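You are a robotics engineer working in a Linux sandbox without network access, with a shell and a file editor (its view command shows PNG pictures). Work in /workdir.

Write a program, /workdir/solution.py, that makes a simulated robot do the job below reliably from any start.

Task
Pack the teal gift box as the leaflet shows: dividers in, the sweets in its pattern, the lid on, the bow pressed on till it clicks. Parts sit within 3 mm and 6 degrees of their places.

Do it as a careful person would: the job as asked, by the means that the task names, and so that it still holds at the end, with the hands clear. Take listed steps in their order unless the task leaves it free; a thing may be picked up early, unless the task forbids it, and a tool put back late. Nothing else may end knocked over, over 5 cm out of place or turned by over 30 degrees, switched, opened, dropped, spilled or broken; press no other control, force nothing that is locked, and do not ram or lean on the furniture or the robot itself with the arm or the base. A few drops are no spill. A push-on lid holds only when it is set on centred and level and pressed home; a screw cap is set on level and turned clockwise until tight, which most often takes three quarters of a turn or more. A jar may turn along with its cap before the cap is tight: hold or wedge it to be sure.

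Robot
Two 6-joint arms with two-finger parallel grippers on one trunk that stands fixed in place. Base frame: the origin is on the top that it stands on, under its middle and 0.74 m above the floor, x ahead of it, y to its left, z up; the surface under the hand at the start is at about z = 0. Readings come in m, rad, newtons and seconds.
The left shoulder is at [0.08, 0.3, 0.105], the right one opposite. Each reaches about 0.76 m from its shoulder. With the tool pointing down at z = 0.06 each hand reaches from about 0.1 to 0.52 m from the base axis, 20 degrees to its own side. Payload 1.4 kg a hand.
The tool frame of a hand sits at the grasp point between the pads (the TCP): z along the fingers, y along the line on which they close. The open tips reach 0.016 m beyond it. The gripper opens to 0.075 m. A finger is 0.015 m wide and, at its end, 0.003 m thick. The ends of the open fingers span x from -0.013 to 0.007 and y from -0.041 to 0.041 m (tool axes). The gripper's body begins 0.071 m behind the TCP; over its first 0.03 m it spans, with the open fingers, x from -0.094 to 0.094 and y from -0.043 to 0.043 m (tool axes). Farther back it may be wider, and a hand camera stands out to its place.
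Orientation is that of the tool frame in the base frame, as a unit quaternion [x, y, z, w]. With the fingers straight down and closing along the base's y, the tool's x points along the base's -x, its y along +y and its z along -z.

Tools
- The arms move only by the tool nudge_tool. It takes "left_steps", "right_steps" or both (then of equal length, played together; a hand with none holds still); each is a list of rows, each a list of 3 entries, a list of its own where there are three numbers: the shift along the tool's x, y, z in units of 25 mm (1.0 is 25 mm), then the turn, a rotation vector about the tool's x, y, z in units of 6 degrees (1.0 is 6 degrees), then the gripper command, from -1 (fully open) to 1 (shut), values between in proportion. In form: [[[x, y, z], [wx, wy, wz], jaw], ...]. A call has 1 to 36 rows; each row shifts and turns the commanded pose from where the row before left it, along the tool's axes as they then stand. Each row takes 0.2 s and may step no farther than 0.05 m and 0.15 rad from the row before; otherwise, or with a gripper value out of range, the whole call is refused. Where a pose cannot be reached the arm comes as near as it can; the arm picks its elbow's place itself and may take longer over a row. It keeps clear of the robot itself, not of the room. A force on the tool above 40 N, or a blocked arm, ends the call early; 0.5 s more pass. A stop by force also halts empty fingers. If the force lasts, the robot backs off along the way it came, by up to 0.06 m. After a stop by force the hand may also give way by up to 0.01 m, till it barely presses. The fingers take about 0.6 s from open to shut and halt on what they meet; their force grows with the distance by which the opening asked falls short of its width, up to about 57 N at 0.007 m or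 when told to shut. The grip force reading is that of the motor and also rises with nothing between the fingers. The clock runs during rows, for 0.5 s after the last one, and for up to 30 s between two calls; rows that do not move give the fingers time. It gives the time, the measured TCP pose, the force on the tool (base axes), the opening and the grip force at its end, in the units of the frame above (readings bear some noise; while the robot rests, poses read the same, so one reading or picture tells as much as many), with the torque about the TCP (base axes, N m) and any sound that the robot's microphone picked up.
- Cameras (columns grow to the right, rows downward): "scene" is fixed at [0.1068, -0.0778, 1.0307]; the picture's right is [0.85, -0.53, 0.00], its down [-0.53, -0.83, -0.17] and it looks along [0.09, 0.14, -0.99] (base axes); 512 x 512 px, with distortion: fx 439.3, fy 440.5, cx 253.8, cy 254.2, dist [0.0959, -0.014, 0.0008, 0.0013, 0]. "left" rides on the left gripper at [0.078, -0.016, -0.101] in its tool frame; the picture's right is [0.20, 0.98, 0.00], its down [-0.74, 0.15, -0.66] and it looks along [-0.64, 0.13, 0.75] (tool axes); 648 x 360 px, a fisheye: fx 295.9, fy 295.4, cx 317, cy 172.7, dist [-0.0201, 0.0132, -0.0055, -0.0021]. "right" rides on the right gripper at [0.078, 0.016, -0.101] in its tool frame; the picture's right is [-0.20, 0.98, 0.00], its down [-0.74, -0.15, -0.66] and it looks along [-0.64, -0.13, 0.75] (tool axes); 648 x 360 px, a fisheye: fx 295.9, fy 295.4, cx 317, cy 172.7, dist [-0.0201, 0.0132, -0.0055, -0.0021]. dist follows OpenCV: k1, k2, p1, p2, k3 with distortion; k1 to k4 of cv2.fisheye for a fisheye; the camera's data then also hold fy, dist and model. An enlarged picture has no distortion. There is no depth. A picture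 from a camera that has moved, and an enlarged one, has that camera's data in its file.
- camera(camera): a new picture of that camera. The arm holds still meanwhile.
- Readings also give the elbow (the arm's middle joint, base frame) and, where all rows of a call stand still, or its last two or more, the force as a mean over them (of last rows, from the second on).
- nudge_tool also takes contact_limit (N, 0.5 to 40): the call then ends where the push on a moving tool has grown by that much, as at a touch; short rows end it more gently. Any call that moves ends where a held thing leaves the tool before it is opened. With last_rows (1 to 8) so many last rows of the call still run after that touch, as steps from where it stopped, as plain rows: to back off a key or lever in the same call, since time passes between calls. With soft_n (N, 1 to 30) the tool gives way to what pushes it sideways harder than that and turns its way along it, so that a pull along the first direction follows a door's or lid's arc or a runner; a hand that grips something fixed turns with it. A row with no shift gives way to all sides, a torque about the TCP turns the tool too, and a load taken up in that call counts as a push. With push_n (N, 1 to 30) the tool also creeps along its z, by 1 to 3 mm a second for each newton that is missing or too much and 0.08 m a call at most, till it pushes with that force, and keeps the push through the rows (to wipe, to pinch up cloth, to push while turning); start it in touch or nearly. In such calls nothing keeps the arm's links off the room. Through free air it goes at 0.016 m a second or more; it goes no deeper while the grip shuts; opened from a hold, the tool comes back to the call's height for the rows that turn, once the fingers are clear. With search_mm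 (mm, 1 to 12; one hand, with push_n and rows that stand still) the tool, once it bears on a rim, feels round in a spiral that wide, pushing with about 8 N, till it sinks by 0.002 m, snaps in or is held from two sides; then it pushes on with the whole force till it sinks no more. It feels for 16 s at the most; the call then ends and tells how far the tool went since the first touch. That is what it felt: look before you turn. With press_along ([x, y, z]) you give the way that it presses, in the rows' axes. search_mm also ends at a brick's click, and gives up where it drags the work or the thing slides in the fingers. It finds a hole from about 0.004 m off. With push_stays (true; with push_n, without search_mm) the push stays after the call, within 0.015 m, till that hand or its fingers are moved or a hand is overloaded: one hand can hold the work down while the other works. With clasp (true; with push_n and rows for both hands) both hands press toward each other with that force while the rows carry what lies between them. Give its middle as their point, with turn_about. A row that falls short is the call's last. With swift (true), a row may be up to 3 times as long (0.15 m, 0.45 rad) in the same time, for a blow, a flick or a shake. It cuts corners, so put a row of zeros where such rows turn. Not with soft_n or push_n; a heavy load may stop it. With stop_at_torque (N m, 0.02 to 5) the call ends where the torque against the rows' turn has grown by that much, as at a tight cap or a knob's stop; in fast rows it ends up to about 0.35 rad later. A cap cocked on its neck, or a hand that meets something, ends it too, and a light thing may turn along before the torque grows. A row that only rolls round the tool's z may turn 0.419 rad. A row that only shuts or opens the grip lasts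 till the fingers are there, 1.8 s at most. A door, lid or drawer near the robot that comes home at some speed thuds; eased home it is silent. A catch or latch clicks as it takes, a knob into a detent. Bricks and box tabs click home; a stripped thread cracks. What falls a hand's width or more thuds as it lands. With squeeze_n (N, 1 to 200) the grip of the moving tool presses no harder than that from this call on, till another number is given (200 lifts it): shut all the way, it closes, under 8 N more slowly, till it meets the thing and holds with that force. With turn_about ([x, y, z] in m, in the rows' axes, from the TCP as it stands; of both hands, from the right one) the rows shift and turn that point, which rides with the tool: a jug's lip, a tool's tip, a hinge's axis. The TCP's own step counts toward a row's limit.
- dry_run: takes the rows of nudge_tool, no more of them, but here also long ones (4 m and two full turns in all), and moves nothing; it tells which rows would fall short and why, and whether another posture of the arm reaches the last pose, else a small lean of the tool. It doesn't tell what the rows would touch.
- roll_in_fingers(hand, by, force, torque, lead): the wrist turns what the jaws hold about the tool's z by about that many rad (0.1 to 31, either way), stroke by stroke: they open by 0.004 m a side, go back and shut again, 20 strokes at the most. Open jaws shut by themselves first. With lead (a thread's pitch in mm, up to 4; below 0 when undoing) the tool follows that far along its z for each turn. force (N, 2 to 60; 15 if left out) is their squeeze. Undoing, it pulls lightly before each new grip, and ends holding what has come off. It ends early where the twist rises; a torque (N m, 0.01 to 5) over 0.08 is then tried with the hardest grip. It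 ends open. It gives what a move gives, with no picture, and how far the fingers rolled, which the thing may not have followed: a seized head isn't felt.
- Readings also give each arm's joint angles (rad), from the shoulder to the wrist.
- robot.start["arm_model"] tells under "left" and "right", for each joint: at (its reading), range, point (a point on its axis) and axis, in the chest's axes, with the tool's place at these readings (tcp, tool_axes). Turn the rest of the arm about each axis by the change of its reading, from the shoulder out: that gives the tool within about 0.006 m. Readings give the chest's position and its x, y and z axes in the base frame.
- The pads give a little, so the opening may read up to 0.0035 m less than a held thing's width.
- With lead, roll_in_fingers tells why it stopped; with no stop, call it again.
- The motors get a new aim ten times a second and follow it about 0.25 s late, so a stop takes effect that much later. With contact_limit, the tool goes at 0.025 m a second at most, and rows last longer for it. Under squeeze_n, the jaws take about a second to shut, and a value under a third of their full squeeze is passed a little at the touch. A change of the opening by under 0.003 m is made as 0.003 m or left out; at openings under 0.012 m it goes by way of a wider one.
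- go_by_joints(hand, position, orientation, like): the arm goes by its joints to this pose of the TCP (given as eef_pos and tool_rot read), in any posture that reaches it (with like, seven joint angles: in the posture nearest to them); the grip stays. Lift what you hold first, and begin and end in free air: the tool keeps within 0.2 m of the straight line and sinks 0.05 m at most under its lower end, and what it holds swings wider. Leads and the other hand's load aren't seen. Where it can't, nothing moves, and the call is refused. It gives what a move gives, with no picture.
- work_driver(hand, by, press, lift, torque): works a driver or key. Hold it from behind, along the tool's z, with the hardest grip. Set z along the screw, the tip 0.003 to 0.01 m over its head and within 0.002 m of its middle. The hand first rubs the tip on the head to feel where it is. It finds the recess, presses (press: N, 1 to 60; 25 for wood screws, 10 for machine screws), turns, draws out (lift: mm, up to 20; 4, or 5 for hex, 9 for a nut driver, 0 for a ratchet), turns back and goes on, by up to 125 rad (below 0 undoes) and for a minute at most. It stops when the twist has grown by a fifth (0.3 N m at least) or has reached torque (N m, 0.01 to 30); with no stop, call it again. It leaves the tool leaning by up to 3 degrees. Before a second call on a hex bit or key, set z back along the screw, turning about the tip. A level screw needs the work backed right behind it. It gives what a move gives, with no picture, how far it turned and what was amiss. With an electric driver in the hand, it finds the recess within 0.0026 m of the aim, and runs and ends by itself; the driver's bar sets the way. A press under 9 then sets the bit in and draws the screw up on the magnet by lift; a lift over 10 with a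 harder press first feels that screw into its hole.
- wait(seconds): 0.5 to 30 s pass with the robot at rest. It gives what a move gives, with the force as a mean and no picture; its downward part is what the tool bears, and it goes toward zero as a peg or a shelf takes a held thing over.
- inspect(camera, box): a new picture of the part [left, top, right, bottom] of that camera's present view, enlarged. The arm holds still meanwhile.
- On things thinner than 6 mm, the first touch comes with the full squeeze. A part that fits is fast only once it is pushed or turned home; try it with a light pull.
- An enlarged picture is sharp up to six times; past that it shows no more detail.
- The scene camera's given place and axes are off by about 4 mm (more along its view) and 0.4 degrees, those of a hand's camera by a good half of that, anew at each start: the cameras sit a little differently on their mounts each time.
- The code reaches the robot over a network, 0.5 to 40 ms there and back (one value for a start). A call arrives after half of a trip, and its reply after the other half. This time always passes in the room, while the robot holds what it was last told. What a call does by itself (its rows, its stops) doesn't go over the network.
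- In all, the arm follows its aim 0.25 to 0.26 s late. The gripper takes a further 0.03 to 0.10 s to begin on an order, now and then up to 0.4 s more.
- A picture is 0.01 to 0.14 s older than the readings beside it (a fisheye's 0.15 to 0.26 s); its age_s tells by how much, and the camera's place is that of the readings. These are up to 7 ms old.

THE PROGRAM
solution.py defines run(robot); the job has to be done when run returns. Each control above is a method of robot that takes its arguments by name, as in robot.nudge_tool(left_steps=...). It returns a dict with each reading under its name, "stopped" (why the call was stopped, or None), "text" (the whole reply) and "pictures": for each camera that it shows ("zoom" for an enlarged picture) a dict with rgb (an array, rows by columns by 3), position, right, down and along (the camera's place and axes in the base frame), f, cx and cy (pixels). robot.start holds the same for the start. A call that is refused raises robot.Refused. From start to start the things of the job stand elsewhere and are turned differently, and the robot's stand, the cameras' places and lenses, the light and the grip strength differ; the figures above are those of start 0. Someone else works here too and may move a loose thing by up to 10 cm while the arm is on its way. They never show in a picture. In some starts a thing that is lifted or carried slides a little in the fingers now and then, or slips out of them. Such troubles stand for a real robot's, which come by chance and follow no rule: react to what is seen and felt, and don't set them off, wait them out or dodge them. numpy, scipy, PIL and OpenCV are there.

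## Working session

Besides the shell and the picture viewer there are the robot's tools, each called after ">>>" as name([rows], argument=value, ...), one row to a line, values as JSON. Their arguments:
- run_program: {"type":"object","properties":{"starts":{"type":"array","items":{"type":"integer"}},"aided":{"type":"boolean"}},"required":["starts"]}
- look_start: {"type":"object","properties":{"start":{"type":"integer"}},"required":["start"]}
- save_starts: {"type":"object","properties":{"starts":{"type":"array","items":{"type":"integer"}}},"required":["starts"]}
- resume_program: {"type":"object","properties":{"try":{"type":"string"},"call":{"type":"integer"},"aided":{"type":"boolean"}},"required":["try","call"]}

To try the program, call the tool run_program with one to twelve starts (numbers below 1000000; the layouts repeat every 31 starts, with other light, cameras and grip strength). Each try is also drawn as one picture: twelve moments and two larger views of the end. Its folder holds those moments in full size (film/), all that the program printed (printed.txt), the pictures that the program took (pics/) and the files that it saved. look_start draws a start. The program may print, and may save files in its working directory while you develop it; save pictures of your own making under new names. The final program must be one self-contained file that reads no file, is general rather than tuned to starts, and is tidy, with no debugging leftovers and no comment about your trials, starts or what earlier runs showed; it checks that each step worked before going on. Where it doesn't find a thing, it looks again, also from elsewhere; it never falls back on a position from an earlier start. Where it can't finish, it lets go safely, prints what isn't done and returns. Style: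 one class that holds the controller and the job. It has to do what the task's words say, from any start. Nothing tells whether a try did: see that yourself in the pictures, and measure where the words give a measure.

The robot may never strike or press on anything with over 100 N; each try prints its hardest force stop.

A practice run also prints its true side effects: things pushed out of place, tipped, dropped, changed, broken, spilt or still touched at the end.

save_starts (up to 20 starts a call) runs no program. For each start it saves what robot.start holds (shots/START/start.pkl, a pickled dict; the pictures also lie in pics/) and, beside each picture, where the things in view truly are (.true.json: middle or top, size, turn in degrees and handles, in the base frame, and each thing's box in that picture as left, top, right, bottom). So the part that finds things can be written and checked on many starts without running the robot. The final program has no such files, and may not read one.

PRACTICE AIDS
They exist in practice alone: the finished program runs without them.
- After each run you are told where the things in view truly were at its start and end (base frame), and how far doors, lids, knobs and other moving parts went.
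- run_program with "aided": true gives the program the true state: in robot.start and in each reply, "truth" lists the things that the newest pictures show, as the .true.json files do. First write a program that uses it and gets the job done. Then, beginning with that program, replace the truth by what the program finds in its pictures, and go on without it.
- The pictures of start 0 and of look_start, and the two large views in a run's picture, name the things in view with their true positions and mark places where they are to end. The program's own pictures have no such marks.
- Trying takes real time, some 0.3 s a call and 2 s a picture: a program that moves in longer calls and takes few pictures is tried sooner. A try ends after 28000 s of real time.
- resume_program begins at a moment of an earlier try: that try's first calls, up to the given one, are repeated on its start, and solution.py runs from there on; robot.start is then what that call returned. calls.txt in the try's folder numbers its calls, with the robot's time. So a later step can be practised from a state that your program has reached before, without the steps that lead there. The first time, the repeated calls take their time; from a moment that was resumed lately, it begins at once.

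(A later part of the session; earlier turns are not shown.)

```bash
cd /workdir; ls; wc -l src/*.py
```

```text
A.npy
D.pkl
Ts.pkl
a1.txt
a2.txt
bowfit.pkl
boxfits.pkl
build.py
bx0.py
dev.py
e1.py
e10.py
e11.py
e12.py
e13.py
e14.py
e2.py
e3.py
e4.py
e5.py
e6.py
e7.py
e8.py
e9.py
ed.py
ev.py
ex2.py
exlib.py
items.pkl
kin.py
lay.py
lg.sh
m1.py
mont.py
odd.sh
off.py
p1.py
pics
runs
shots
sm.sh
solution.py
src
src_023
src_024
src_old
start0
t.py
t1.py
t10.py
t11.py
t12.py
t12b.py
t13.py
t14.py
t15.py
t16.py
t17.py
t18.py
t19.py
t2.py
t20.py
t21.py
t22.py
t23.py
t24.py
t25.py
t26.py
t27.py
t28.py
t29.py
t3.py
t30.py
t31.py
t32.py
t33.py
t34.py
t35.py
t36.py
t37.py
t38.py
t39.py
t4.py
t40.py
t41.py
t42.py
t43.py
t44.py
t45.py
t46.py
t47.py
t5.py
t6.py
t7.py
t8.py
t9.py
tr.py
v
  246 src/a_geom.py
  210 src/b_fit.py
   60 src/c_kin.py
   78 src/d_parts.py
  175 src/e_find.py
  387 src/f_robot.py
  597 src/g_job.py
 1753 total
```

```bash
cd /workdir; cat src/g_job.py
```

```text
    # ------------------------------------------------------------ finding things

    def view_pose(self, hand, point, roll=0.0, height=0.09):
        """A pose within reach from which the hand's camera sees a point, or None.

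        The hand stays short of a far point; at a near one it turns aside and goes a little beyond.
        """
        facing, side = self.facing(hand, point), np.copysign(70 * DEG, roll)
        short = [(back, roll * max(0, 1 - back / 0.12), lean) for back in np.arange(0, 0.3, 0.02) for lean in (0, 12, 24)]
        beyond = [(-back, turn, lean) for turn in (roll, side, -side) for back in (0, 0.02, 0.04, 0.06)
                  for lean in (0, -12) if back * np.cos(turn) < 0.025]
        near = norm(point[:2] - self.arms[hand].chain["points"][0, :2]) < 0.2
        for back, turn, lean in beyond if near else short:
            spot = point[:2] - back * np.array([np.cos(facing), np.sin(facing)])
            goal = pointing_down(np.r_[spot, height], facing + turn, lean * DEG)
            if self.strain(hand, goal, 0) < np.inf:
                return goal
        return None

    def add_view(self, name, pictures):
        """Keeps pictures for the finders, masked where the robot is in the way or the view is flat."""
        for picture in pictures:
            picture["hidden"] = shadow(picture, self.blockers(name))
        if name != "scene" or not self.views or self.views[-1].name != "scene":
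            self.views.append(SimpleNamespace(name=name, pictures=[], gone=[]))
        self.views[-1].pictures += pictures
        self.views[-1].finds = {}

    def view_from_above(self, stance):
        """Takes enlarged pictures of the whole table, with the arms swung aside."""
        self.park(*HANDS, stance=stance)
        lens = self.robot.start["pictures"]["scene"]
        table = np.stack(np.meshgrid(np.linspace(0.08, 0.52, 12), np.linspace(-0.52, 0.58, 28), 0), -1)
        pixels = project(lens, apply(inv(self.camera("scene")), table.reshape(-1, 3)))
        size = int(0.36 * lens["rgb"].shape[0])
        corners = itertools.product(np.linspace(0, lens["rgb"].shape[0] - size, 3).astype(int), repeat=2)
        self.add_view("scene", [self.picture("scene", np.r_[corner, np.add(corner, size)].tolist()) for corner in corners
                                if (np.abs(pixels - corner - size / 2).max(1) < 0.42 * size).any()])

    def view_from_hand(self, hand):
        """Takes pictures of the table with a free hand's camera, from several places."""
        if hand == self.holder:
            return
        self.set_jaw(hand, FULL_OPENING)
        foot = self.arms[hand].chain["points"][0]
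        for radius, facing, yaw in ((0.15, 15, 40), (0.3, 10, 45), (0.3, 0, 0), (0.34, -30, -20),
                                    (0.34, -55, -55), (0.19, -45, -45), (0.17, 0, 0)):
            facing, yaw = np.sign(foot[1]) * DEG * np.array([facing, yaw])
            spot = foot[:2] + radius * np.array([np.cos(facing), np.sin(facing)])
            if self.go(hand, pointing_down(np.r_[spot, 0.135], yaw)):
                self.add_view(hand, [self.picture(hand)])

    def forget_views(self):
        self.views, self.looks = [], 0

    def finds(self, finder, name):
        """What the present views show of this name, less what has been taken since."""
        found = []
        for view in self.views:
            if finder not in view.finds:
                for picture in view.pictures * (view.name == "scene"):
                    picture["camera"] = self.camera("scene")
                view.finds[finder] = finder(view.pictures)
            for T in view.finds[finder][name]:
                if all(norm(gap(T, other)[:2]) > 0.018 for other in found + view.gone):
                    found.append(T)
        return found

    def search(self, finder, name, count=1, wanted=lambda T: True):
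        """Finds things of a name, in ever more thorough looks over the table till there are that many."""
        looks = [(self.view_from_above, 0), (self.view_from_above, 1)] + [(self.view_from_hand, h) for h in HANDS]
        while True:
            found = list(filter(wanted, self.finds(finder, name)))
            self.note("search", name=name, looks=self.looks, found=np.array([T[:2, 3] * 1e3 for T in found]).round().tolist())  #dev
            if len(found) >= count or self.looks == len(looks):
                return found
            look, argument = looks[self.looks]
            look(argument)
            self.looks += 1

    def in_box(self, T):
        return (np.abs(apply(inv(self.estimate("box")), T[:3, 3])[:2]) < (0.1, 0.077)).all()

    def loose_parts(self, count):
        """Where parts of the present kind lie that are not yet packed; any that fell into the box come first."""
        def unpacked(T):
            if self.kind.shape is not SWEET:
                return not self.in_box(T)
            return all(norm(gap(self.estimate("box") @ place, T)[:2]) > 0.025
                       for kind, place in self.packed if kind.shape is SWEET)

        found = self.search(self.kind.finder, self.kind.name, count, unpacked)
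        return [T for T in found if self.in_box(T) and self.setbacks(None, T) < 2] or found

    def locate_box(self):
        """Finds the box anew, wherever it is, and keeps its ends as they were."""
        self.forget_views()
        found = self.search(find_box, "box")
        if not found:
            raise Unfinished("the box is not to be found")
        yaw = yaw_of(self.estimate("box"))
        T = flat(*found[0][:2, 3], yaw + wrap(yaw_of(found[0]) - yaw, np.pi))
        self.assume("box", T, spread((10, 10, 0.3), (0.05, 0.05, 3)))
        self.sight("scene", [self.enlarged("scene", T[:3, 3], 0.16)], "box", BOX, self.teal())

    # ------------------------------------------------------------ close looks

    def wide_picture(self, hand):
        return self.picture(hand, [144, 0, 504, 360])

    def contents(self):
        """The solids that stand in the box, in its frame."""
        return [s for kind, place in self.packed for s in placed(place, kind.shape)]

    def lid_is_on(self):
        return any(kind.name == "lid" for kind, _ in self.packed)

    def teal(self):
        """The box's colour, which is paler where it may be seen through the lid."""
        return "veiled teal" if self.kind.name in ("lid", "bow") else "teal"

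    def sight_box(self, hand, wide):
        """Measures the box, which may have been nudged since the last look; by its lid once that is on."""
        self.doubt("box", spread((0.2, 0.2, 0), (0, 0, 0.1)))
        slack = spread((6, 6, 0), (0, 0, 3))
        if self.lid_is_on():
            return self.sight(hand, [wide], "box", placed(flat(0, 0, 0, FLANGE), LID_LINES), "trim", BOX_WALLS, slack)
        sweets = [s for kind, place in self.packed if kind.shape is SWEET for s in placed(place, SWEET)]
        return self.sight(hand, [self.picture(hand), wide], "box", BOX, self.teal(), sweets, slack)

    def part_pose(self):
        return self.estimate("part") if self.holder is None else self.tool(self.holder) @ self.estimate("part")

    def toppled(self):
        return tilt_of(self.part_pose()) > 45 * DEG

    def sight_part(self, hand, wide=None, any_yaw=False):
        """Measures the part by each of its marks; the last mark decides whether it was seen."""
        for solids, colour, close in self.kind.marks:
            middle = apply(self.part_pose(), corners_of(solids).mean(0))
            picture = self.enlarged(hand, middle, 0.07) if close else wide or self.wide_picture(hand)
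            if any_yaw and self.kind.yaw_step and solids is self.kind.marks[-1][0]:
                self.find_yaw(hand, picture, solids, colour)
            seen = self.sight(hand, [picture], "part", solids, colour, BOX_WALLS + self.contents(),
                              slack=self.kind.slides_within if self.holder else None)
        if seen and solids is SWEET and not (self.holder or self.toppled()):
            seen = flavour_at(picture, apply(self.in_camera(hand, "part"), UP * BALL)) == self.kind.name
            self.note("flavour", ok=seen, rgb=np.array(flavour_at.last))  #dev
        return seen

    def find_yaw(self, hand, picture, solids, colour):
        """Tries every yaw of the part, and starts its estimate anew from the best."""
        step, guess = self.kind.yaw_step, self.in_camera(hand, "part")
        doubt = self.covariance[SLOTS["part"], SLOTS["part"]] + spread(1.5, (0.3, 0.3, step / 2))
        doubt[:2, :2] = np.eye(2) * doubt[0, 0] * (1 if len(self.kind.marks) == 1 else 0.2)
        _, best = max((search_outline(picture, solids, colour, guess @ flat(0, 0, yaw * DEG), doubt,
                                      self.blockers(hand), 1000) for yaw in range(0, 180, step)), key=lambda pair: pair[0])
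        T = self.camera(hand) @ best
        self.assume("part", flat(*T[:2, 3], yaw_of(T), self.estimate("part")[2, 3]), spread((2, 2, 0.5), (0.1, 0.1, 2)))

    def find_lie(self, hand):
        """Tries the ways in which a sweet may lie, in views from three sides, and starts its estimate anew from the best."""
        lies = [flat(0, 0, heading * DEG) @ pose(turn=(0, tilt * DEG, 0)) @ pose(-UP * BALL)
                for heading in range(0, 360, 30) for tilt in (70, 115)]
        T, views = self.estimate("part"), []
        for roll in np.radians([0, 70, -70]):
            if roll and not self.view_part(hand, T, roll):
                continue
            picture = self.enlarged(hand, apply(T, UP * BALL), 0.07)
            blockers = self.blockers(hand) + placed(self.in_camera(hand, "box"), BOX_WALLS + self.contents())
            eye = inv(self.camera(hand))
            fits = [fit_outline([picture], SWEET, "rough", eye @ T, spread((7, 7, 2), 0.1), blockers)]
            for guess in eye @ pose(apply(inv(eye) @ fits[0].pose, UP * BALL)) @ lies:
                fits.append(refine_outline([picture], SWEET, "rough", guess, spread(3, (12, 5, 0.1)), blockers, guess))
            views.append([(fit.share, inv(eye) @ fit.pose) for fit in fits])
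            self.note("lie", upright=fits[0].share, best=max(fit.share for fit in fits[1:]))  #dev
            if fits[0].share > max(0.7, *(fit.share + 0.05 for fit in fits[1:])):
                break
        best = max(zip(*views), key=lambda lie: sum(share for share, _ in lie))
        T = max(best, key=lambda view: view[0])[1]
        self.assume("part", T, spread(2, (4, 4, 0.1)) if tilt_of(T) > 45 * DEG else self.kind.found_within)

    def calibrate(self):
        """Learns the arms' errors from their fingers and from views of the box; anew if the box moved meanwhile."""
        for attempt in range(4):
            self.start_filter()
            self.locate_box()
            before, sighted = self.in_camera("scene", "box"), 0
            for hand in HANDS[::-1]:
                for roll, opening in ((0, FULL_OPENING), (-75 * DEG, 0.03), (75 * DEG, 0.055)):
                    self.set_jaw(hand, opening)
                    self.go(hand, self.view_pose(hand, self.estimate("box")[:3, 3], roll))
                    wide = self.wide_picture(hand)
                    self.sight_fingers(hand, wide)
                    sighted += self.sight_box(hand, wide)
            self.locate_box()
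            shift = step_of(inv(before) @ self.in_camera("scene", "box"))
            self.note("calibrated", sighted=sighted, shift=np.r_[shift[:3] * 1e3, shift[3:] / DEG])  #dev
            if sighted >= 5 - attempt and norm(shift[:2]) < 4 * MM and abs(shift[5]) < 2 * DEG:
                return

    # ------------------------------------------------------------ planning

    def elbow_room(self, hand, T):
        """How far the hand at this pose is from the arms' shoulders and the camera's pole."""
        corners = apply(T, HAND_CORNERS * (1, 1 if hand == "left" else -1, 1))
        posts = [(0, 0)] + [arm.chain["points"][0, :2] for arm in self.arms.values()]
        needed = np.interp(corners[:, 2], (0.095, 0.14, 0.19), (0.068, 0.052, 0.03))
        return (norm(corners[:, None, :2] - posts).min(1) - needed).min()

    def strain(self, hand, T, clearance=0.04):
        """How awkward it is to hold the tool at a pose and this far above it; infinite if it cannot be."""
        chain = self.arms[hand].chain
        roll = abs(wrap(yaw_of(T) + np.pi - self.facing(hand, T[:3, 3])))
        space = self.elbow_room(hand, T)
        if roll > 2.3 or space < 0.008 or not 0.08 < norm(T[:2, 3] - chain["points"][0, :2]) < 0.62:
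            return np.inf
        low = self.angles_for(hand, T)
        room = min(joint_room(chain, low), joint_room(chain, self.angles_for(hand, raised(T, clearance))))
        if room < 0.06:
            return np.inf
        space = min(space, self.elbow_room(hand, forward(chain, low)[0]))
        return np.inf if space < 0.008 else 6 * max(0, 0.25 - room) + 0.1 * roll + 70 * max(0, 0.03 - space)

    def easiest(self, hand, T, turns, grasp):
        """Among the turned poses that are alike for a part, the easiest to reach, with its strain."""
        facing = self.facing(hand, T[:3, 3]) + np.pi
        options = sorted((T @ flat(0, 0, 2 * np.pi * k / turns) for k in range(turns)),
                         key=lambda option: abs(wrap(yaw_of(option @ grasp) - facing)))
        best = (np.inf, options[0])
        for option in options[:max(2, turns // 2)]:
            cost = self.strain(hand, option @ grasp) + self.setbacks(hand, option @ grasp) + self.pinch(option @ grasp)
            best = min(best, (cost, option), key=lambda pair: pair[0])
            if cost < 0.15:
                break
        return best

    def setbacks(self, hand, T):
        """The cost of a tool pose near which tries have failed; the more alike, the higher."""
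        steps = [(other == hand, gap(T, tried)) for other, tried in self.failures]
        return sum(1 + same * (1 + 2 * (norm(step[3:]) < 0.1)) for same, step in steps if norm(step[:2]) < 0.02)

    def pinch(self, T):
        """The cost of a tool pose at a sweet in the box, for what the opened fingers lack of room in its cell."""
        if self.kind.shape is not SWEET or not self.in_box(T):
            return 0.0
        half = (self.kind.parting / 2 + 3.3) * MM
        corners = apply(inv(self.estimate("box")) @ T, [(x, y, FINGER_TIP) for x in (-0.0073, 0.0063) for y in (-half, half)])
        off_centre = wrap(corners[:, :2] - (PITCH / 2, 0), PITCH)
        return 0.4 * max(0, np.abs(off_centre).max() / MM - 20)

    def ways(self, sources, goals):
        """For each source and goal, the easiest way to carry the part from the one to the other."""
        kind = self.kind
        ways = [[SimpleNamespace(cost=np.inf) for _ in goals] for _ in sources]
        for lean, hand, (x, yaw) in itertools.product(np.radians([0, 10, -10, 19, -19, 27]), HANDS, kind.holds):
            toll = 1.5 * abs(lean) + 0.006 * max(0, x)
            if max(way.cost for row in ways for way in row) < toll or (lean < 0 and x > 50):
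< truncated lines 260-304 >
...oll / 2
        return self.go(hand, self.view_pose(hand, T[:3, 3], roll, T[2, 3] + (self.kind.top + 45) * MM))

    def expect(self, T, doubt):
        """Starts the part's estimate at a pose; one that has strayed from where it first lay may lie on something."""
        self.assume("part", T, doubt * self.kind.found_within)
        if not self.in_box(T) and all(norm(gap(T, home)[:2]) > 0.015 for home in self.homes):
            self.doubt("part", doubt * self.kind.strays_within)

    def spot(self, way):
        """Looks from a distance whether the part is where it was found, and how it lies."""
        hand = way.hand
        self.expect(way.source, 1.0)
        self.set_jaw(hand, FULL_OPENING)
        if not ((self.kind.slender and self.view_part(hand, way.source))
                or self.stand_off(hand, way.source @ way.grasp, 0.04, 0.045)):
            return False
        seen = self.sight_part(hand, any_yaw=True)
        if self.kind.shape is SWEET and 0.3 < self.share < 0.8:
            self.find_lie(hand)
            return self.sight_part(hand)
        return seen

    def holds(self, hand):
        return self.opening(hand) > 0.6 * self.kind.width[0] * MM

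    def take(self, way):
        """Picks the part up; tells whether it is in the hand.

        A sweet is taken by its ball. A grip that is too wide lies on its paper cup and is made anew higher up.
        """
        hand, kind, arm = way.hand, self.kind, self.arms[way.hand]
        self.expect(way.source, 0.5)

        def aim():
            return raised(self.estimate("part") @ way.grasp, arm.shallow * (kind.shape is SWEET))

        for _ in range(3):
            self.set_jaw(hand, (kind.parting if self.in_box(way.source) else kind.opening) * MM)
            if not self.settle(hand, aim, kind.top - kind.tips + 9, lambda: self.sight_part(hand), 1.8):
                return False
            if self.lower(hand, aim(), 0.006) > 4 * MM:
                self.rise(hand)
                return False
            self.note("down", miss=gap(aim(), self.tool(hand))[:3] * 1e3, part=self.estimate("part"), F=self.reading[hand + "_force"])  #dev
            self.close_on(way)
            width = self.opening(hand) / MM
            if kind.width[0] < width < kind.width[1] and self.rise(hand) and self.holds(hand):
                return True
            self.release(hand)
            if kind.shape is not SWEET or kind.width[0] < width < kind.width[1]:
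                return False
            arm.shallow = np.clip(arm.shallow + np.sign(width - kind.width[1]) * 1.5 * MM, -1.5 * MM, 3 * MM)
        return False

    def close_on(self, way):
        """Shuts the fingers on the part, which centres it between them."""
        hand, tips = way.hand, self.kind.tips * MM * UP
        self.grip(hand, 0, squeeze_n=self.kind.squeeze)
        held = inv(self.tool(hand)) @ self.estimate("part")
        turn = pose(turn=(0, rotvec(held @ way.grasp)[1], 0)) @ inv(way.grasp)
        self.assume("part", pose(apply(held, tips) * (1, 0, 1), turn[:3, :3]) @ pose(-tips), self.kind.held_within)
        self.holder, self.origin = hand, self.arms[hand].aim
        self.note("grip", opening=self.opening(hand) * 1e3, F=self.reading[hand + "_grip_force"], held=self.estimate("part") @ way.grasp)  #dev

    def rise(self, hand):
        return self.glide(hand, raised(self.tool(hand, self.arms[hand].aim), 0.03))

    def release(self, hand):
        """Lets go and draws the hand straight up; the part is then looked for where it was left."""
        self.assume("part", self.part_pose(), self.kind.lands_within)
        self.holder = None
        self.grip(hand, max(self.kind.parting * MM, self.opening(hand) + 6 * MM), squeeze_n=200)
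        self.rise(hand)

    def way_to_turn(self, turn):
        """The easiest way to take a toppled sweet across its cup and set it down turned toward upright by so much."""
        T, ways = self.estimate("part"), []
        hold = pose((0, 0, 5 * MM - FINGER_TIP))
        middle = apply(T, UP * 0.013)
        for hand, side, bias in itertools.product(HANDS, (1, -1), np.radians([0, 7, -7, 14])):
            pick = pointing_down(middle, heading_of(T) + np.pi * (side < 0), bias - side * turn / 2) @ hold
            facing = self.facing(hand, middle)
            puts = [pointing_down(middle, facing + roll, bias + side * turn / 2) @ hold
                    for roll in np.radians([0, 45, -45, 80, -80, 110, -110])]
            cost, put = min(((self.strain(hand, put), put) for put in puts), key=lambda pair: pair[0])
            cost += self.strain(hand, pick) + self.setbacks(hand, pick) + 4 * abs(bias)
            ways.append(SimpleNamespace(cost=cost, hand=hand, grasp=inv(T) @ pick, put=put))
        return min(ways, key=lambda way: way.cost)

    def turn_up(self):
        """Turns a toppled sweet toward upright, and gives the pose at which to look for it next.

        The wrist cannot lean far enough to do that in one go: a sweet that lies on its ball
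        is laid on the side of its cup, and from there it is set on its base.
        """
        tilt, ground = tilt_of(self.estimate("part")), lowest(self.estimate("part"), SWEET)
        wanted = (75 if tilt > 90 * DEG else 14) * DEG
        way = self.way_to_turn(tilt - wanted)
        hand = way.hand
        self.note("turn", hand=way.hand, cost=way.cost, tilt=tilt / DEG, heading=heading_of(self.estimate("part")) / DEG, ground=ground * 1e3)  #dev

        def aim():
            return self.estimate("part") @ way.grasp

        self.set_jaw(hand, (38 if self.in_box(aim()) else self.kind.opening) * MM)
        if way.cost == np.inf or not self.settle(hand, aim, 32, lambda: self.sight_part(hand), 2.0):
            self.failures.append((hand, aim()))
        elif self.lower(hand, aim(), 0.006) > 5 * MM:
            self.failures.append((hand, aim()))
            self.rise(hand)
        else:
            ground = lowest(self.estimate("part"), SWEET)
            self.close_on(way)
            self.doubt("part", spread(1, (8, 8, 0)))
            if self.rise(hand) and self.go(hand, raised(way.put, 0.025)) and self.holds(hand):
                self.sight_part(hand)
                T = self.part_pose()
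                self.note("turned", tilt=tilt_of(T) / DEG, held=self.estimate("part") @ way.grasp)  #dev
                rest = unit(np.cross(T[:3, 2], UP)) * np.clip(tilt_of(T) - wanted, -8 * DEG, 8 * DEG)
                goal = turned_about(self.tool(hand), apply(T, UP * BALL), rest)
                self.go(hand, goal)
                self.lower(hand, raised(goal, ground - lowest(goal @ self.estimate("part"), SWEET) - 2 * MM), 0.004)
                self.note("set", tilt=tilt_of(self.part_pose()) / DEG, over=(lowest(self.part_pose(), SWEET) - ground) * 1e3)  #dev
            self.release(hand)
        return flat(*apply(self.estimate("part"), UP * BALL)[:2], 0, ground)

    def put_back(self):
        """Sets what a hand still holds down where it was taken from, and lets go."""
        hand = self.holder
        if hand and self.holds(hand):
            self.go(hand, raised(self.tool(hand, self.origin), 0.03))
            self.lower(hand, self.tool(hand, self.origin), 0.006)
        if hand:
            self.release(hand)

    def put(self, hand, place):
        """Sets the held part down at a place that is given in the box's frame; tells whether it did.

        A part that meets something on its way down is lifted and aimed anew. A divider that has
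        caught on the box's wall tips the wrist, and is then aimed away from the end that stayed up.
        """
        kind, sighted, aside = self.kind, SimpleNamespace(box=True), np.zeros(3)

        def aim():
            return moved(self.estimate("box") @ place, aside) @ inv(self.estimate("part"))

        def look():
            wide = self.wide_picture(hand)
            sighted.box = self.sight_box(hand, wide)
            self.doubt("part", kind.held_within / 9)
            return sighted.box and self.holds(hand) and self.sight_part(hand, wide)

        self.doubt("part", kind.held_within)
        for _ in range(5):
            place = inv(self.estimate("box")) @ self.easiest(
                hand, self.estimate("box") @ place, kind.turns[1], inv(self.estimate("part")))[1]
            if (self.stand_off(hand, aim(), 0.02, (kind.entry + 12) * MM) and look()
                    and self.settle(hand, aim, kind.entry, look, 1.0)):
                self.note("held", held=self.estimate("part"), opening=self.opening(hand) * 1e3)  #dev
                if self.seat(hand, aim()):
                    self.release(hand)
                    return True
                if kind.slender:
                    _, across, _ = axes = (self.estimate("box") @ place)[:3, :3].T
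                    aside += np.sign(gap(self.tool(hand), aim())[3:] @ across) * 1.5 * MM * axes[0]
                elif kind.shape is SWEET:
                    self.failures.append((hand, aim()))
                self.glide(hand, raised(aim(), kind.entry * MM))
            else:
                self.failures.append((hand, aim()))
            if not self.holds(hand):
                return False
            if not sighted.box:
                self.locate_box()
        return False

    def seat(self, hand, goal):
        """Lowers the held part, presses it home if it needs that, and tells whether it went all the way."""
        self.clicked = False
        height = self.lower(hand, raised(goal, -0.5 * MM), 0.004)
        self.note("down", miss=gap(goal, self.tool(hand))[:3] * 1e3, F=self.reading[hand + "_force"])  #dev
        for force in self.kind.presses:
            if height < 7 * MM and not self.clicked:
                self.press(hand, force)
                self.note("pressed", miss=gap(goal, self.tool(hand))[:3] * 1e3, F=self.reading[hand + "_force"][2], clicked=self.clicked)  #dev
        return self.clicked if self.kind.name == "bow" else gap(self.tool(hand), goal)[2] < 4.5 * MM

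    def check(self, hand, place):
        """Looks at the part that was just set down: None if it is not seen, else whether it sits well."""
        kind, left_at = self.kind, inv(self.estimate("box")) @ self.estimate("part")
        if kind.shape is SWEET:
            left_at = flat(*left_at[:2, 3], 0, FLOOR)
        self.set_jaw(hand, FULL_OPENING if kind.name == "bow" else 0.06)
        sits = None
        for attempt, roll in enumerate((0, 50 * DEG, -50 * DEG)):
            if attempt or kind.slender:
                self.view_part(hand, self.estimate("box") @ place, roll)
            else:
                self.go(hand, self.tool(hand))
            wide = self.wide_picture(hand)
            if not self.sight_box(hand, wide):
                self.locate_box()
                continue
            if sits is None:
                self.assume("part", self.estimate("box") @ left_at, (1 + 3 * attempt) * kind.lands_within)
            if self.sight_part(hand, wide):
                miss = step_of(inv(self.estimate("box") @ place) @ self.estimate("part")) / MM
                tilt = np.arccos(min(1.0, self.estimate("part")[2, 2]))
                self.note("check", miss=miss[:3], tilt=tilt / DEG)  #dev
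                if norm(miss[:2]) < kind.leeway[0] and abs(miss[2]) + kind.radius * tilt < kind.leeway[1]:
                    return True
                if sits is False:
                    break
                sits = False
        return sits

    def fetch(self, sources, places):
        """Picks up one of the parts; gives the hand and the index of its place, or None if that fails."""
        way = self.choose(sources, places) if sources else None
        if way is None:
            return None
        found, index = way.source, way.index
        self.note("plan", kind=self.kind.name, hand=way.hand, cost=way.cost, grasp=way.grasp, source=way.source, index=index)  #dev
        for _ in range(6):
            if not self.spot(way):
                break
            toppled = self.toppled()
            way = self.choose([self.turn_up() if toppled else self.estimate("part")], [places[index]]) or way
            if not toppled:
                if not self.take(way):
                    break
                for view in self.views:
                    view.gone.append(found)
                return way.hand, index
        self.failures.append((way.hand, way.source @ way.grasp))
        return None

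    def fit_in(self, hand, place):
        """Sets the held part in its place, and anew till it sits well; tells whether it is there."""
        if not self.put(hand, place):
            return False
        for attempt in range(4):
            sits = self.check(hand, place)
            if sits is not False:
                return sits or self.kind.name == "bow"
            way = self.choose([self.estimate("part")], [place]) if attempt < 3 and self.kind.name != "bow" else None
            if way is None:
                break
            hand = way.hand
            self.note("plan", kind=self.kind.name, hand=way.hand, cost=way.cost, grasp=way.grasp, source=way.source, index=-1)  #dev
            if not self.take(way):
                self.failures.append((hand, way.source @ way.grasp))
            elif not self.put(hand, place):
                return False
        self.faults.append(f"a {self.kind.name} part does not sit quite in its place")
        return True

    def pack_all(self, kind):
        """Brings a part of this kind to each of its places."""
        self.kind, self.failures = kind, []
        places = list(kind.places)
        self.homes = self.loose_parts(len(places))
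        for _ in range(2 * len(places) + 4):
            fetched = self.fetch(self.loose_parts(len(places)), places)
            if fetched and self.fit_in(fetched[0], places[fetched[1]]):
                self.packed.append((kind, inv(self.estimate("box")) @ self.estimate("part")))
                places.pop(fetched[1])
                if not places:
                    return
            else:
                self.note("failed", fetched=fetched)  #dev
                self.put_back()
                self.forget_views()
        raise Unfinished(f"{len(places)} of the {kind.name} parts could not be placed")

    def pack(self):
        """Does the whole job; where it cannot, it lets go and says what is left undone."""
        try:
            self.calibrate()
            for kind in STEPS:
                self.pack_all(kind)
        except (Unfinished, self.robot.Refused) as trouble:
            undone = [kind.name for kind in STEPS if sum(k is kind for k, _ in self.packed) < len(kind.places)]
            self.faults.append(f"{trouble}; still to be packed: {', '.join(undone)}")
            for hand in HANDS:
                self.rebase(hand)
            self.put_back()
        self.park(*HANDS)
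        print("Not done: " + "; ".join(self.faults) if self.faults else "The gift box is packed.")


def run(robot):
    GiftBoxPacker(robot).pack()
```

```bash
cd /workdir; sed -n 255,310p src/g_job.py; cat src/e_find.py
```

```text
        kind = self.kind
        ways = [[SimpleNamespace(cost=np.inf) for _ in goals] for _ in sources]
        for lean, hand, (x, yaw) in itertools.product(np.radians([0, 10, -10, 19, -19, 27]), HANDS, kind.holds):
            toll = 1.5 * abs(lean) + 0.006 * max(0, x)
            if max(way.cost for row in ways for way in row) < toll or (lean < 0 and x > 50):
                continue
            low_end = pose((3 * MM * np.sign(lean), 0, FINGER_TIP))
            grasp = pointing_down((x * MM, 0, kind.tips * MM), yaw * DEG, lean) @ inv(low_end)
            picks = [self.easiest(hand, T, kind.turns[0], grasp) for T in sources]
            puts = [self.easiest(hand, T, kind.turns[1], grasp) for T in goals]
            for (i, pick), (j, put) in itertools.product(enumerate(picks), enumerate(puts)):
                cost = pick[0] + put[0] + toll + 2 * norm(gap(pick[1], put[1])[3:]) * (kind.name == "lid")
                if cost < ways[i][j].cost:
                    ways[i][j] = SimpleNamespace(cost=cost, hand=hand, grasp=grasp, source=pick[1], goal=put[1], index=j)
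        return ways

    def choose(self, sources, places):
        """The way to the first place that can be served, with the parts shared out best; None if none can."""
        ways = self.ways(sources, [self.estimate("box") @ place for place in places])
        costs = np.minimum([[way.cost for way in row] for row in ways], 100)
        pairs = [(j, i) for i, j in zip(*optimize.linear_sum_assignment(costs)) if costs[i, j] < 100]
        return ways[min(pairs)[1]][min(pairs)[0]] if pairs else None

    # ------------------------------------------------------------ taking and placing

    def settle(self, hand, aim, hover, look, tolerance):
        """Hovers over the pose that aim gives, looking and correcting till the tool is right above it."""
        for attempt in range(6):
            if not (self.go(hand, raised(aim(), hover * MM)) and look()):
                return False
            miss = gap(raised(aim(), hover * MM), self.tool(hand))
            error = norm(miss[:2]) / MM + self.kind.radius * norm(miss[3:]) + 0.2 * abs(miss[2]) / MM
            self.note("settle", miss=np.r_[miss[:3] * 1e3, miss[3:] / DEG], error=error)  #dev
            if error < tolerance * (1 + 0.2 * attempt):
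                return True
        return False

    def stand_off(self, hand, T, back, up):
        """Moves to a look at where the tool is to go, from behind and above as far as there is room."""
        for shift in (back, back / 2, 0):
            goal = moved(T, shift * flat(0, 0, yaw_of(T))[:3, 0] + up * UP)
            if self.strain(hand, goal, 0) < (np.inf if shift == 0 else 1.2):
                return self.go(hand, goal)
        return self.go(hand, raised(T, 0.04))

    def view_part(self, hand, T, roll=0.0):
        """Moves to a look at a part at this pose; a slender one is seen from its side."""
        if self.kind.slender:
            across = wrap(yaw_of(T) + np.pi / 2 - self.facing(hand, T[:3, 3]), np.pi)
            roll = across - np.clip(across, -30 * DEG, 30 * DEG) + roll / 2
        return self.go(hand, self.view_pose(hand, T[:3, 3], roll, T[2, 3] + (self.kind.top + 45) * MM))

    def expect(self, T, doubt):
        """Starts the part's estimate at a pose; one that has strayed from where it first lay may lie on something."""
        self.assume("part", T, doubt * self.kind.found_within)
        if not self.in_box(T) and all(norm(gap(T, home)[:2]) > 0.015 for home in self.homes):


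# ---------------------------------------------------------------- finding things anywhere on the table

TABLE = (np.array([0.0, -0.62]), np.array([0.66, 0.68]))


def top_view(pictures, height, cell, bounds=TABLE):
    """Pictures laid flat on a level plane, the sharpest on top: rows run along y, columns along x."""
    xs, ys = (np.arange(low, high, cell) for low, high in zip(*bounds))
    points = np.stack(np.broadcast_arrays(xs[None], ys[:, None], height), -1)
    rgb, sharpness = np.zeros(points.shape, np.uint8), np.zeros(points.shape[:2])
    for picture in pictures:
        local = apply(inv(picture["camera"]), points[::4, ::4])
        pixels, depth = (cv2.resize(a, None, fx=4, fy=4)[2:len(ys) + 2, 2:len(xs) + 2]
                         for a in (np.pad(b, ((0, 1), (0, 1), (0, 0)), "edge").astype(np.float32)
                                   for b in (project(picture, local), local)))
        sharp = picture["f"] / norm(depth) ** 2 * in_view(picture, pixels, 2) * (depth[..., 2] > 0.3 * norm(depth))
        if "hidden" in picture:
            sharp *= cv2.remap(picture["hidden"], pixels, None, cv2.INTER_NEAREST) == 0
        better = sharp > sharpness
        rgb[better] = cv2.remap(picture["rgb"], pixels, None, cv2.INTER_LINEAR)[better]
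        sharpness[better] = sharp[better]
    seen = sharpness > 0
    rgb[~seen] = np.median(rgb[seen], axis=0) if seen.any() else 0
    return {"rgb": rgb, "seen": seen, "points": points + np.r_[cell / 2, cell / 2, 0], "cell": cell}


def stencil(view, yaw, half_length, half_width, size):
    """A square mask that shows a rectangle of this size in mm, turned by yaw."""
    steps = np.arange(-size, size + 1) * view["cell"] / MM
    x, y = np.meshgrid(steps, steps)
    along, across = x * np.cos(yaw) + y * np.sin(yaw), y * np.cos(yaw) - x * np.sin(yaw)
    inside = np.minimum(half_length - np.abs(along), half_width - np.abs(across))
    return np.clip(inside * MM / view["cell"] + 0.5, 0, 1).astype(np.float32)


def patches(view, mask, close, trim, least):
    """The patches of a mask that lie wholly in view, each with its middle, size in mm and yaw.

    Gaps up to twice close are filled first, and then strands up to twice trim are dropped.
    """
    mask = mask.astype(np.uint8)
    for operation, radius in ((cv2.MORPH_CLOSE, close), (cv2.MORPH_OPEN, trim)):
        disc = cv2.getStructuringElement(cv2.MORPH_ELLIPSE, (2 * radius + 1,) * 2)
        mask = cv2.morphologyEx(mask, operation, disc)
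    labels, _ = ndimage.label(mask)
    fringe = ndimage.binary_dilation(~view["seen"], iterations=3, border_value=1)
    found = []
    for label, window in enumerate(ndimage.find_objects(labels), 1):
        inside = labels[window] == label
        if inside.sum() >= least and not fringe[window][inside].any():
            points = view["points"][window][inside][:, :2]
            middle, sizes, angle = cv2.minAreaRect((points / MM).astype(np.float32))
            found.append(SimpleNamespace(
                middle=np.array(middle) * MM, length=max(sizes), width=min(sizes), area=inside.sum(),
                yaw=(angle + 90 * (sizes[1] > sizes[0])) * DEG))
    return found


def round_patches(view, mask, close, trim, low, high):
    """Middles of the patches that a round thing makes, also seen at a slant; the roundest first."""
    found = [p for p in patches(view, mask, close, trim, 0.5 * low ** 2)
             if low < p.width < high and p.length < 2.6 * p.width and p.area > 0.65 * p.length * p.width]
    return [p.middle for p in sorted(found, key=lambda p: p.length / p.width)]


def find_box(pictures):
    """The pose at which the box's rim best suits the teal in the pictures."""
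    view = top_view(pictures, 0.015, 3 * MM)
    teal = (tint(view, "veiled teal") > 0).astype(np.float32)
    best = (0.25, [])
    for yaw in np.arange(0, np.pi, 3 * DEG):
        inner, outer, around = (stencil(view, yaw, 99 + k, 75.5 + k, 50) for k in (-10, 0, 12))
        rim, ring = outer - inner, around - outer
        score = cv2.filter2D(teal, -1, rim / rim.sum() - ring / ring.sum(), borderType=cv2.BORDER_CONSTANT)
        spot = np.unravel_index(score.argmax(), score.shape)
        if score[spot] > best[0]:
            best = (score[spot], [flat(*view["points"][spot][:2], yaw)])
    return {"box": best[1]}


def find_dividers(pictures):
    view = top_view(pictures, 0.019, MM)
    streaks = patches(view, tint(view, "gold") > 0, 3, 0, 300)
    return {kind: [flat(*p.middle, p.yaw, 0.008) for p in streaks
                   if -10 < p.length - length < 28 and p.width < 34 and p.area > 2.4 * p.length]
            for kind, length in (("long", 184), ("short", 137))}


def find_lid(pictures):
    """The lid is clear, so it is found by its gold stud."""
    view = top_view(pictures, 0.041, MM)
    return {"lid": [flat(*xy) for xy in round_patches(view, tint(view, "gold") > 0, 3, 1, 10, 25)]}


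def find_bow(pictures):
    view = top_view(pictures, 0.012, MM)
    return {"bow": [flat(*xy) for xy in round_patches(view, tint(view, "red") > 0, 4, 5, 38, 60)]}


def find_sweets(pictures, bounds=TABLE):
    """Sweets are round patches that are dark brown, pink or speckled."""
    view = top_view(pictures, 0.018, MM, bounds)
    red, green, blue = np.moveaxis(cv2.GaussianBlur(view["rgb"].astype(np.float32), (0, 0), 1.5), 2, 0)
    other = (tint(view, "teal") > 0) | (tint(view, "gold") > 0)
    pink = ((red - green) / (red + green + 12) > 0.17) & (blue > np.maximum(0.92 * green, 0.36 * red))
    pink &= red > 0.7 * np.median(red)
    dark = (green < 0.42 * np.median(green)) & (red > green) & (red < 2.2 * green) & ~pink
    shade = np.log(view["rgb"].sum(2, dtype=np.float32) + 30)
    grain = cv2.medianBlur(np.abs(shade - cv2.medianBlur(shade, 5)), 5)
    speckled = (grain > max(0.012, 2.5 * np.median(grain[view["seen"]]))) & ~dark & ~pink & ~other
    speckled &= green > 0.6 * np.median(green)
    dark &= green < 0.6 * cv2.medianBlur(view["rgb"][..., 1], 71)
    find_sweets.view = dict(view, masks=[dark, speckled, pink])  #dev
    return {kind: [flat(*xy, 0, 0.004) for xy in round_patches(view, mask, 2, 7, 21, 40)]
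            for kind, mask in (("chocolate", dark), ("coconut", speckled), ("pink", pink))}


def flavour_at(picture, middle):
    """The flavour of the sweet whose ball has this middle in the camera's frame."""
    spots = np.stack(np.meshgrid(*[np.linspace(-7, 7, 15) * MM] * 2, 0), -1) + middle
    red, green, blue = np.median(sample(tint(picture, "rgb"), project(picture, spots)).reshape(-1, 3), axis=0)
    light = np.percentile(picture["rgb"][..., 1], 75)
    flavour_at.last = (red, green, blue, light)  #dev
    if red < 1.42 * green and red > 0.42 * light:
        return "coconut"
    return "chocolate" if blue < 0.85 * green or red < 0.35 * light else "pink"


# ---------------------------------------------------------------- the leaflet's steps

def part_kind(name, finder, places, **traits):
    """How a kind of part is found, seen, held and set down. Lengths among the traits are in mm.

    marks: solids that a hand's camera fits, with their colour and whether they need a close-up;
    turns: how many turned poses are alike where it is taken and where it is put; holds: the x and yaw
    at which the fingers may take it; tips: their height on it; width: what a sound grip reads;
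    opening, parting: of the fingers before and after; entry: the straight way down to its place;
    radius: what a turn's error acts on; leeway: how far from its place it may seem, sideways and upward.
    """
    usual = {"holds": [(0, 0)], "squeeze": 200, "radius": 0, "presses": (), "travel": 95, "yaw_step": None,
             "slender": False, "leeway": (2.4, 3), "found_within": spread((5, 5, 0.5), 0.1),
             "strays_within": spread((0, 0, 3), 0), "lands_within": spread(1.5, (0.3, 1, 1))}
    return SimpleNamespace(name=name, finder=finder, places=places, shape=traits["marks"][0][0], **{**usual, **traits})


def divider_kind(name, half, offsets, places):
    return part_kind(name, find_dividers, places, marks=[(DIVIDERS[name], "gold", False)], slender=True, turns=(2, 2),
                     holds=[(x, 0) for x in offsets], tips=7, width=(0.9, 6), opening=24, parting=16, top=18, entry=27,
                     radius=half, leeway=(5, 5), found_within=spread((7, 5, 0.4), (0.3, 0.3, 2)),
                     held_within=spread((1, 0.1, 0.6), (0.2, 0.4, 0.15)), slides_within=spread((6, 0.3, 5), (0.5, 6, 0.5)))


def sweet_kind(flavour):
    cells = [flat((column - 1.5) * PITCH, (1 - row) * PITCH, 0, FLOOR) for row, letters in enumerate(PATTERN)
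             for column, letter in enumerate(letters) if FLAVOURS[letter] == flavour]
    return part_kind(flavour, find_sweets, cells, marks=[(SWEET, "rough", True)], turns=(24, 24), tips=16,
                     width=(25, 28.3), opening=46, parting=33.5, squeeze=3, top=29.5, entry=26, leeway=(2.2, 3),
                     lands_within=spread((2, 2, 0.3), 0.1), held_within=spread((1, 0.3, 1), 0.2),
                     slides_within=spread((2.5, 0.3, 1.5), 0.2))


STEPS = [
    divider_kind("long", 92, (-35, 35, 72), [flat(0, side * PITCH / 2, 0, FLOOR) for side in (-1, 1)]),
    divider_kind("short", 68, (-9, 37), [flat(k * PITCH, 0, np.pi / 2, FLOOR) for k in (0, -1, 1)]),
    sweet_kind("chocolate"), sweet_kind("coconut"), sweet_kind("pink"),
    part_kind("lid", find_lid, [flat(0, 0, 0, FLANGE)], marks=[(STUD, "gold", True), (LID_LINES, "trim", False)],
              turns=(2, 2), holds=[(0, yaw) for yaw in range(15, 180, 30)], yaw_step=5, tips=41, width=(13, 22),
              opening=40, parting=34, top=54, entry=33, radius=100, presses=(12,), travel=115,
              held_within=spread(1, 1), slides_within=spread(4, 4)),
    part_kind("bow", find_bow, [flat(0, 0, 0, FLANGE + LID_TOP)], marks=[(BOW, "red", True)],
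              turns=(2, 2), holds=[(0, yaw) for yaw in range(0, 180, 45)], yaw_step=15, tips=4, width=(36, 50),
              opening=64, parting=60, top=30, entry=34, presses=(18, 24, 30, 35), travel=105,
              held_within=spread((1, 0.7, 1), 1.5), slides_within=spread((4, 2, 4), 6))]
```

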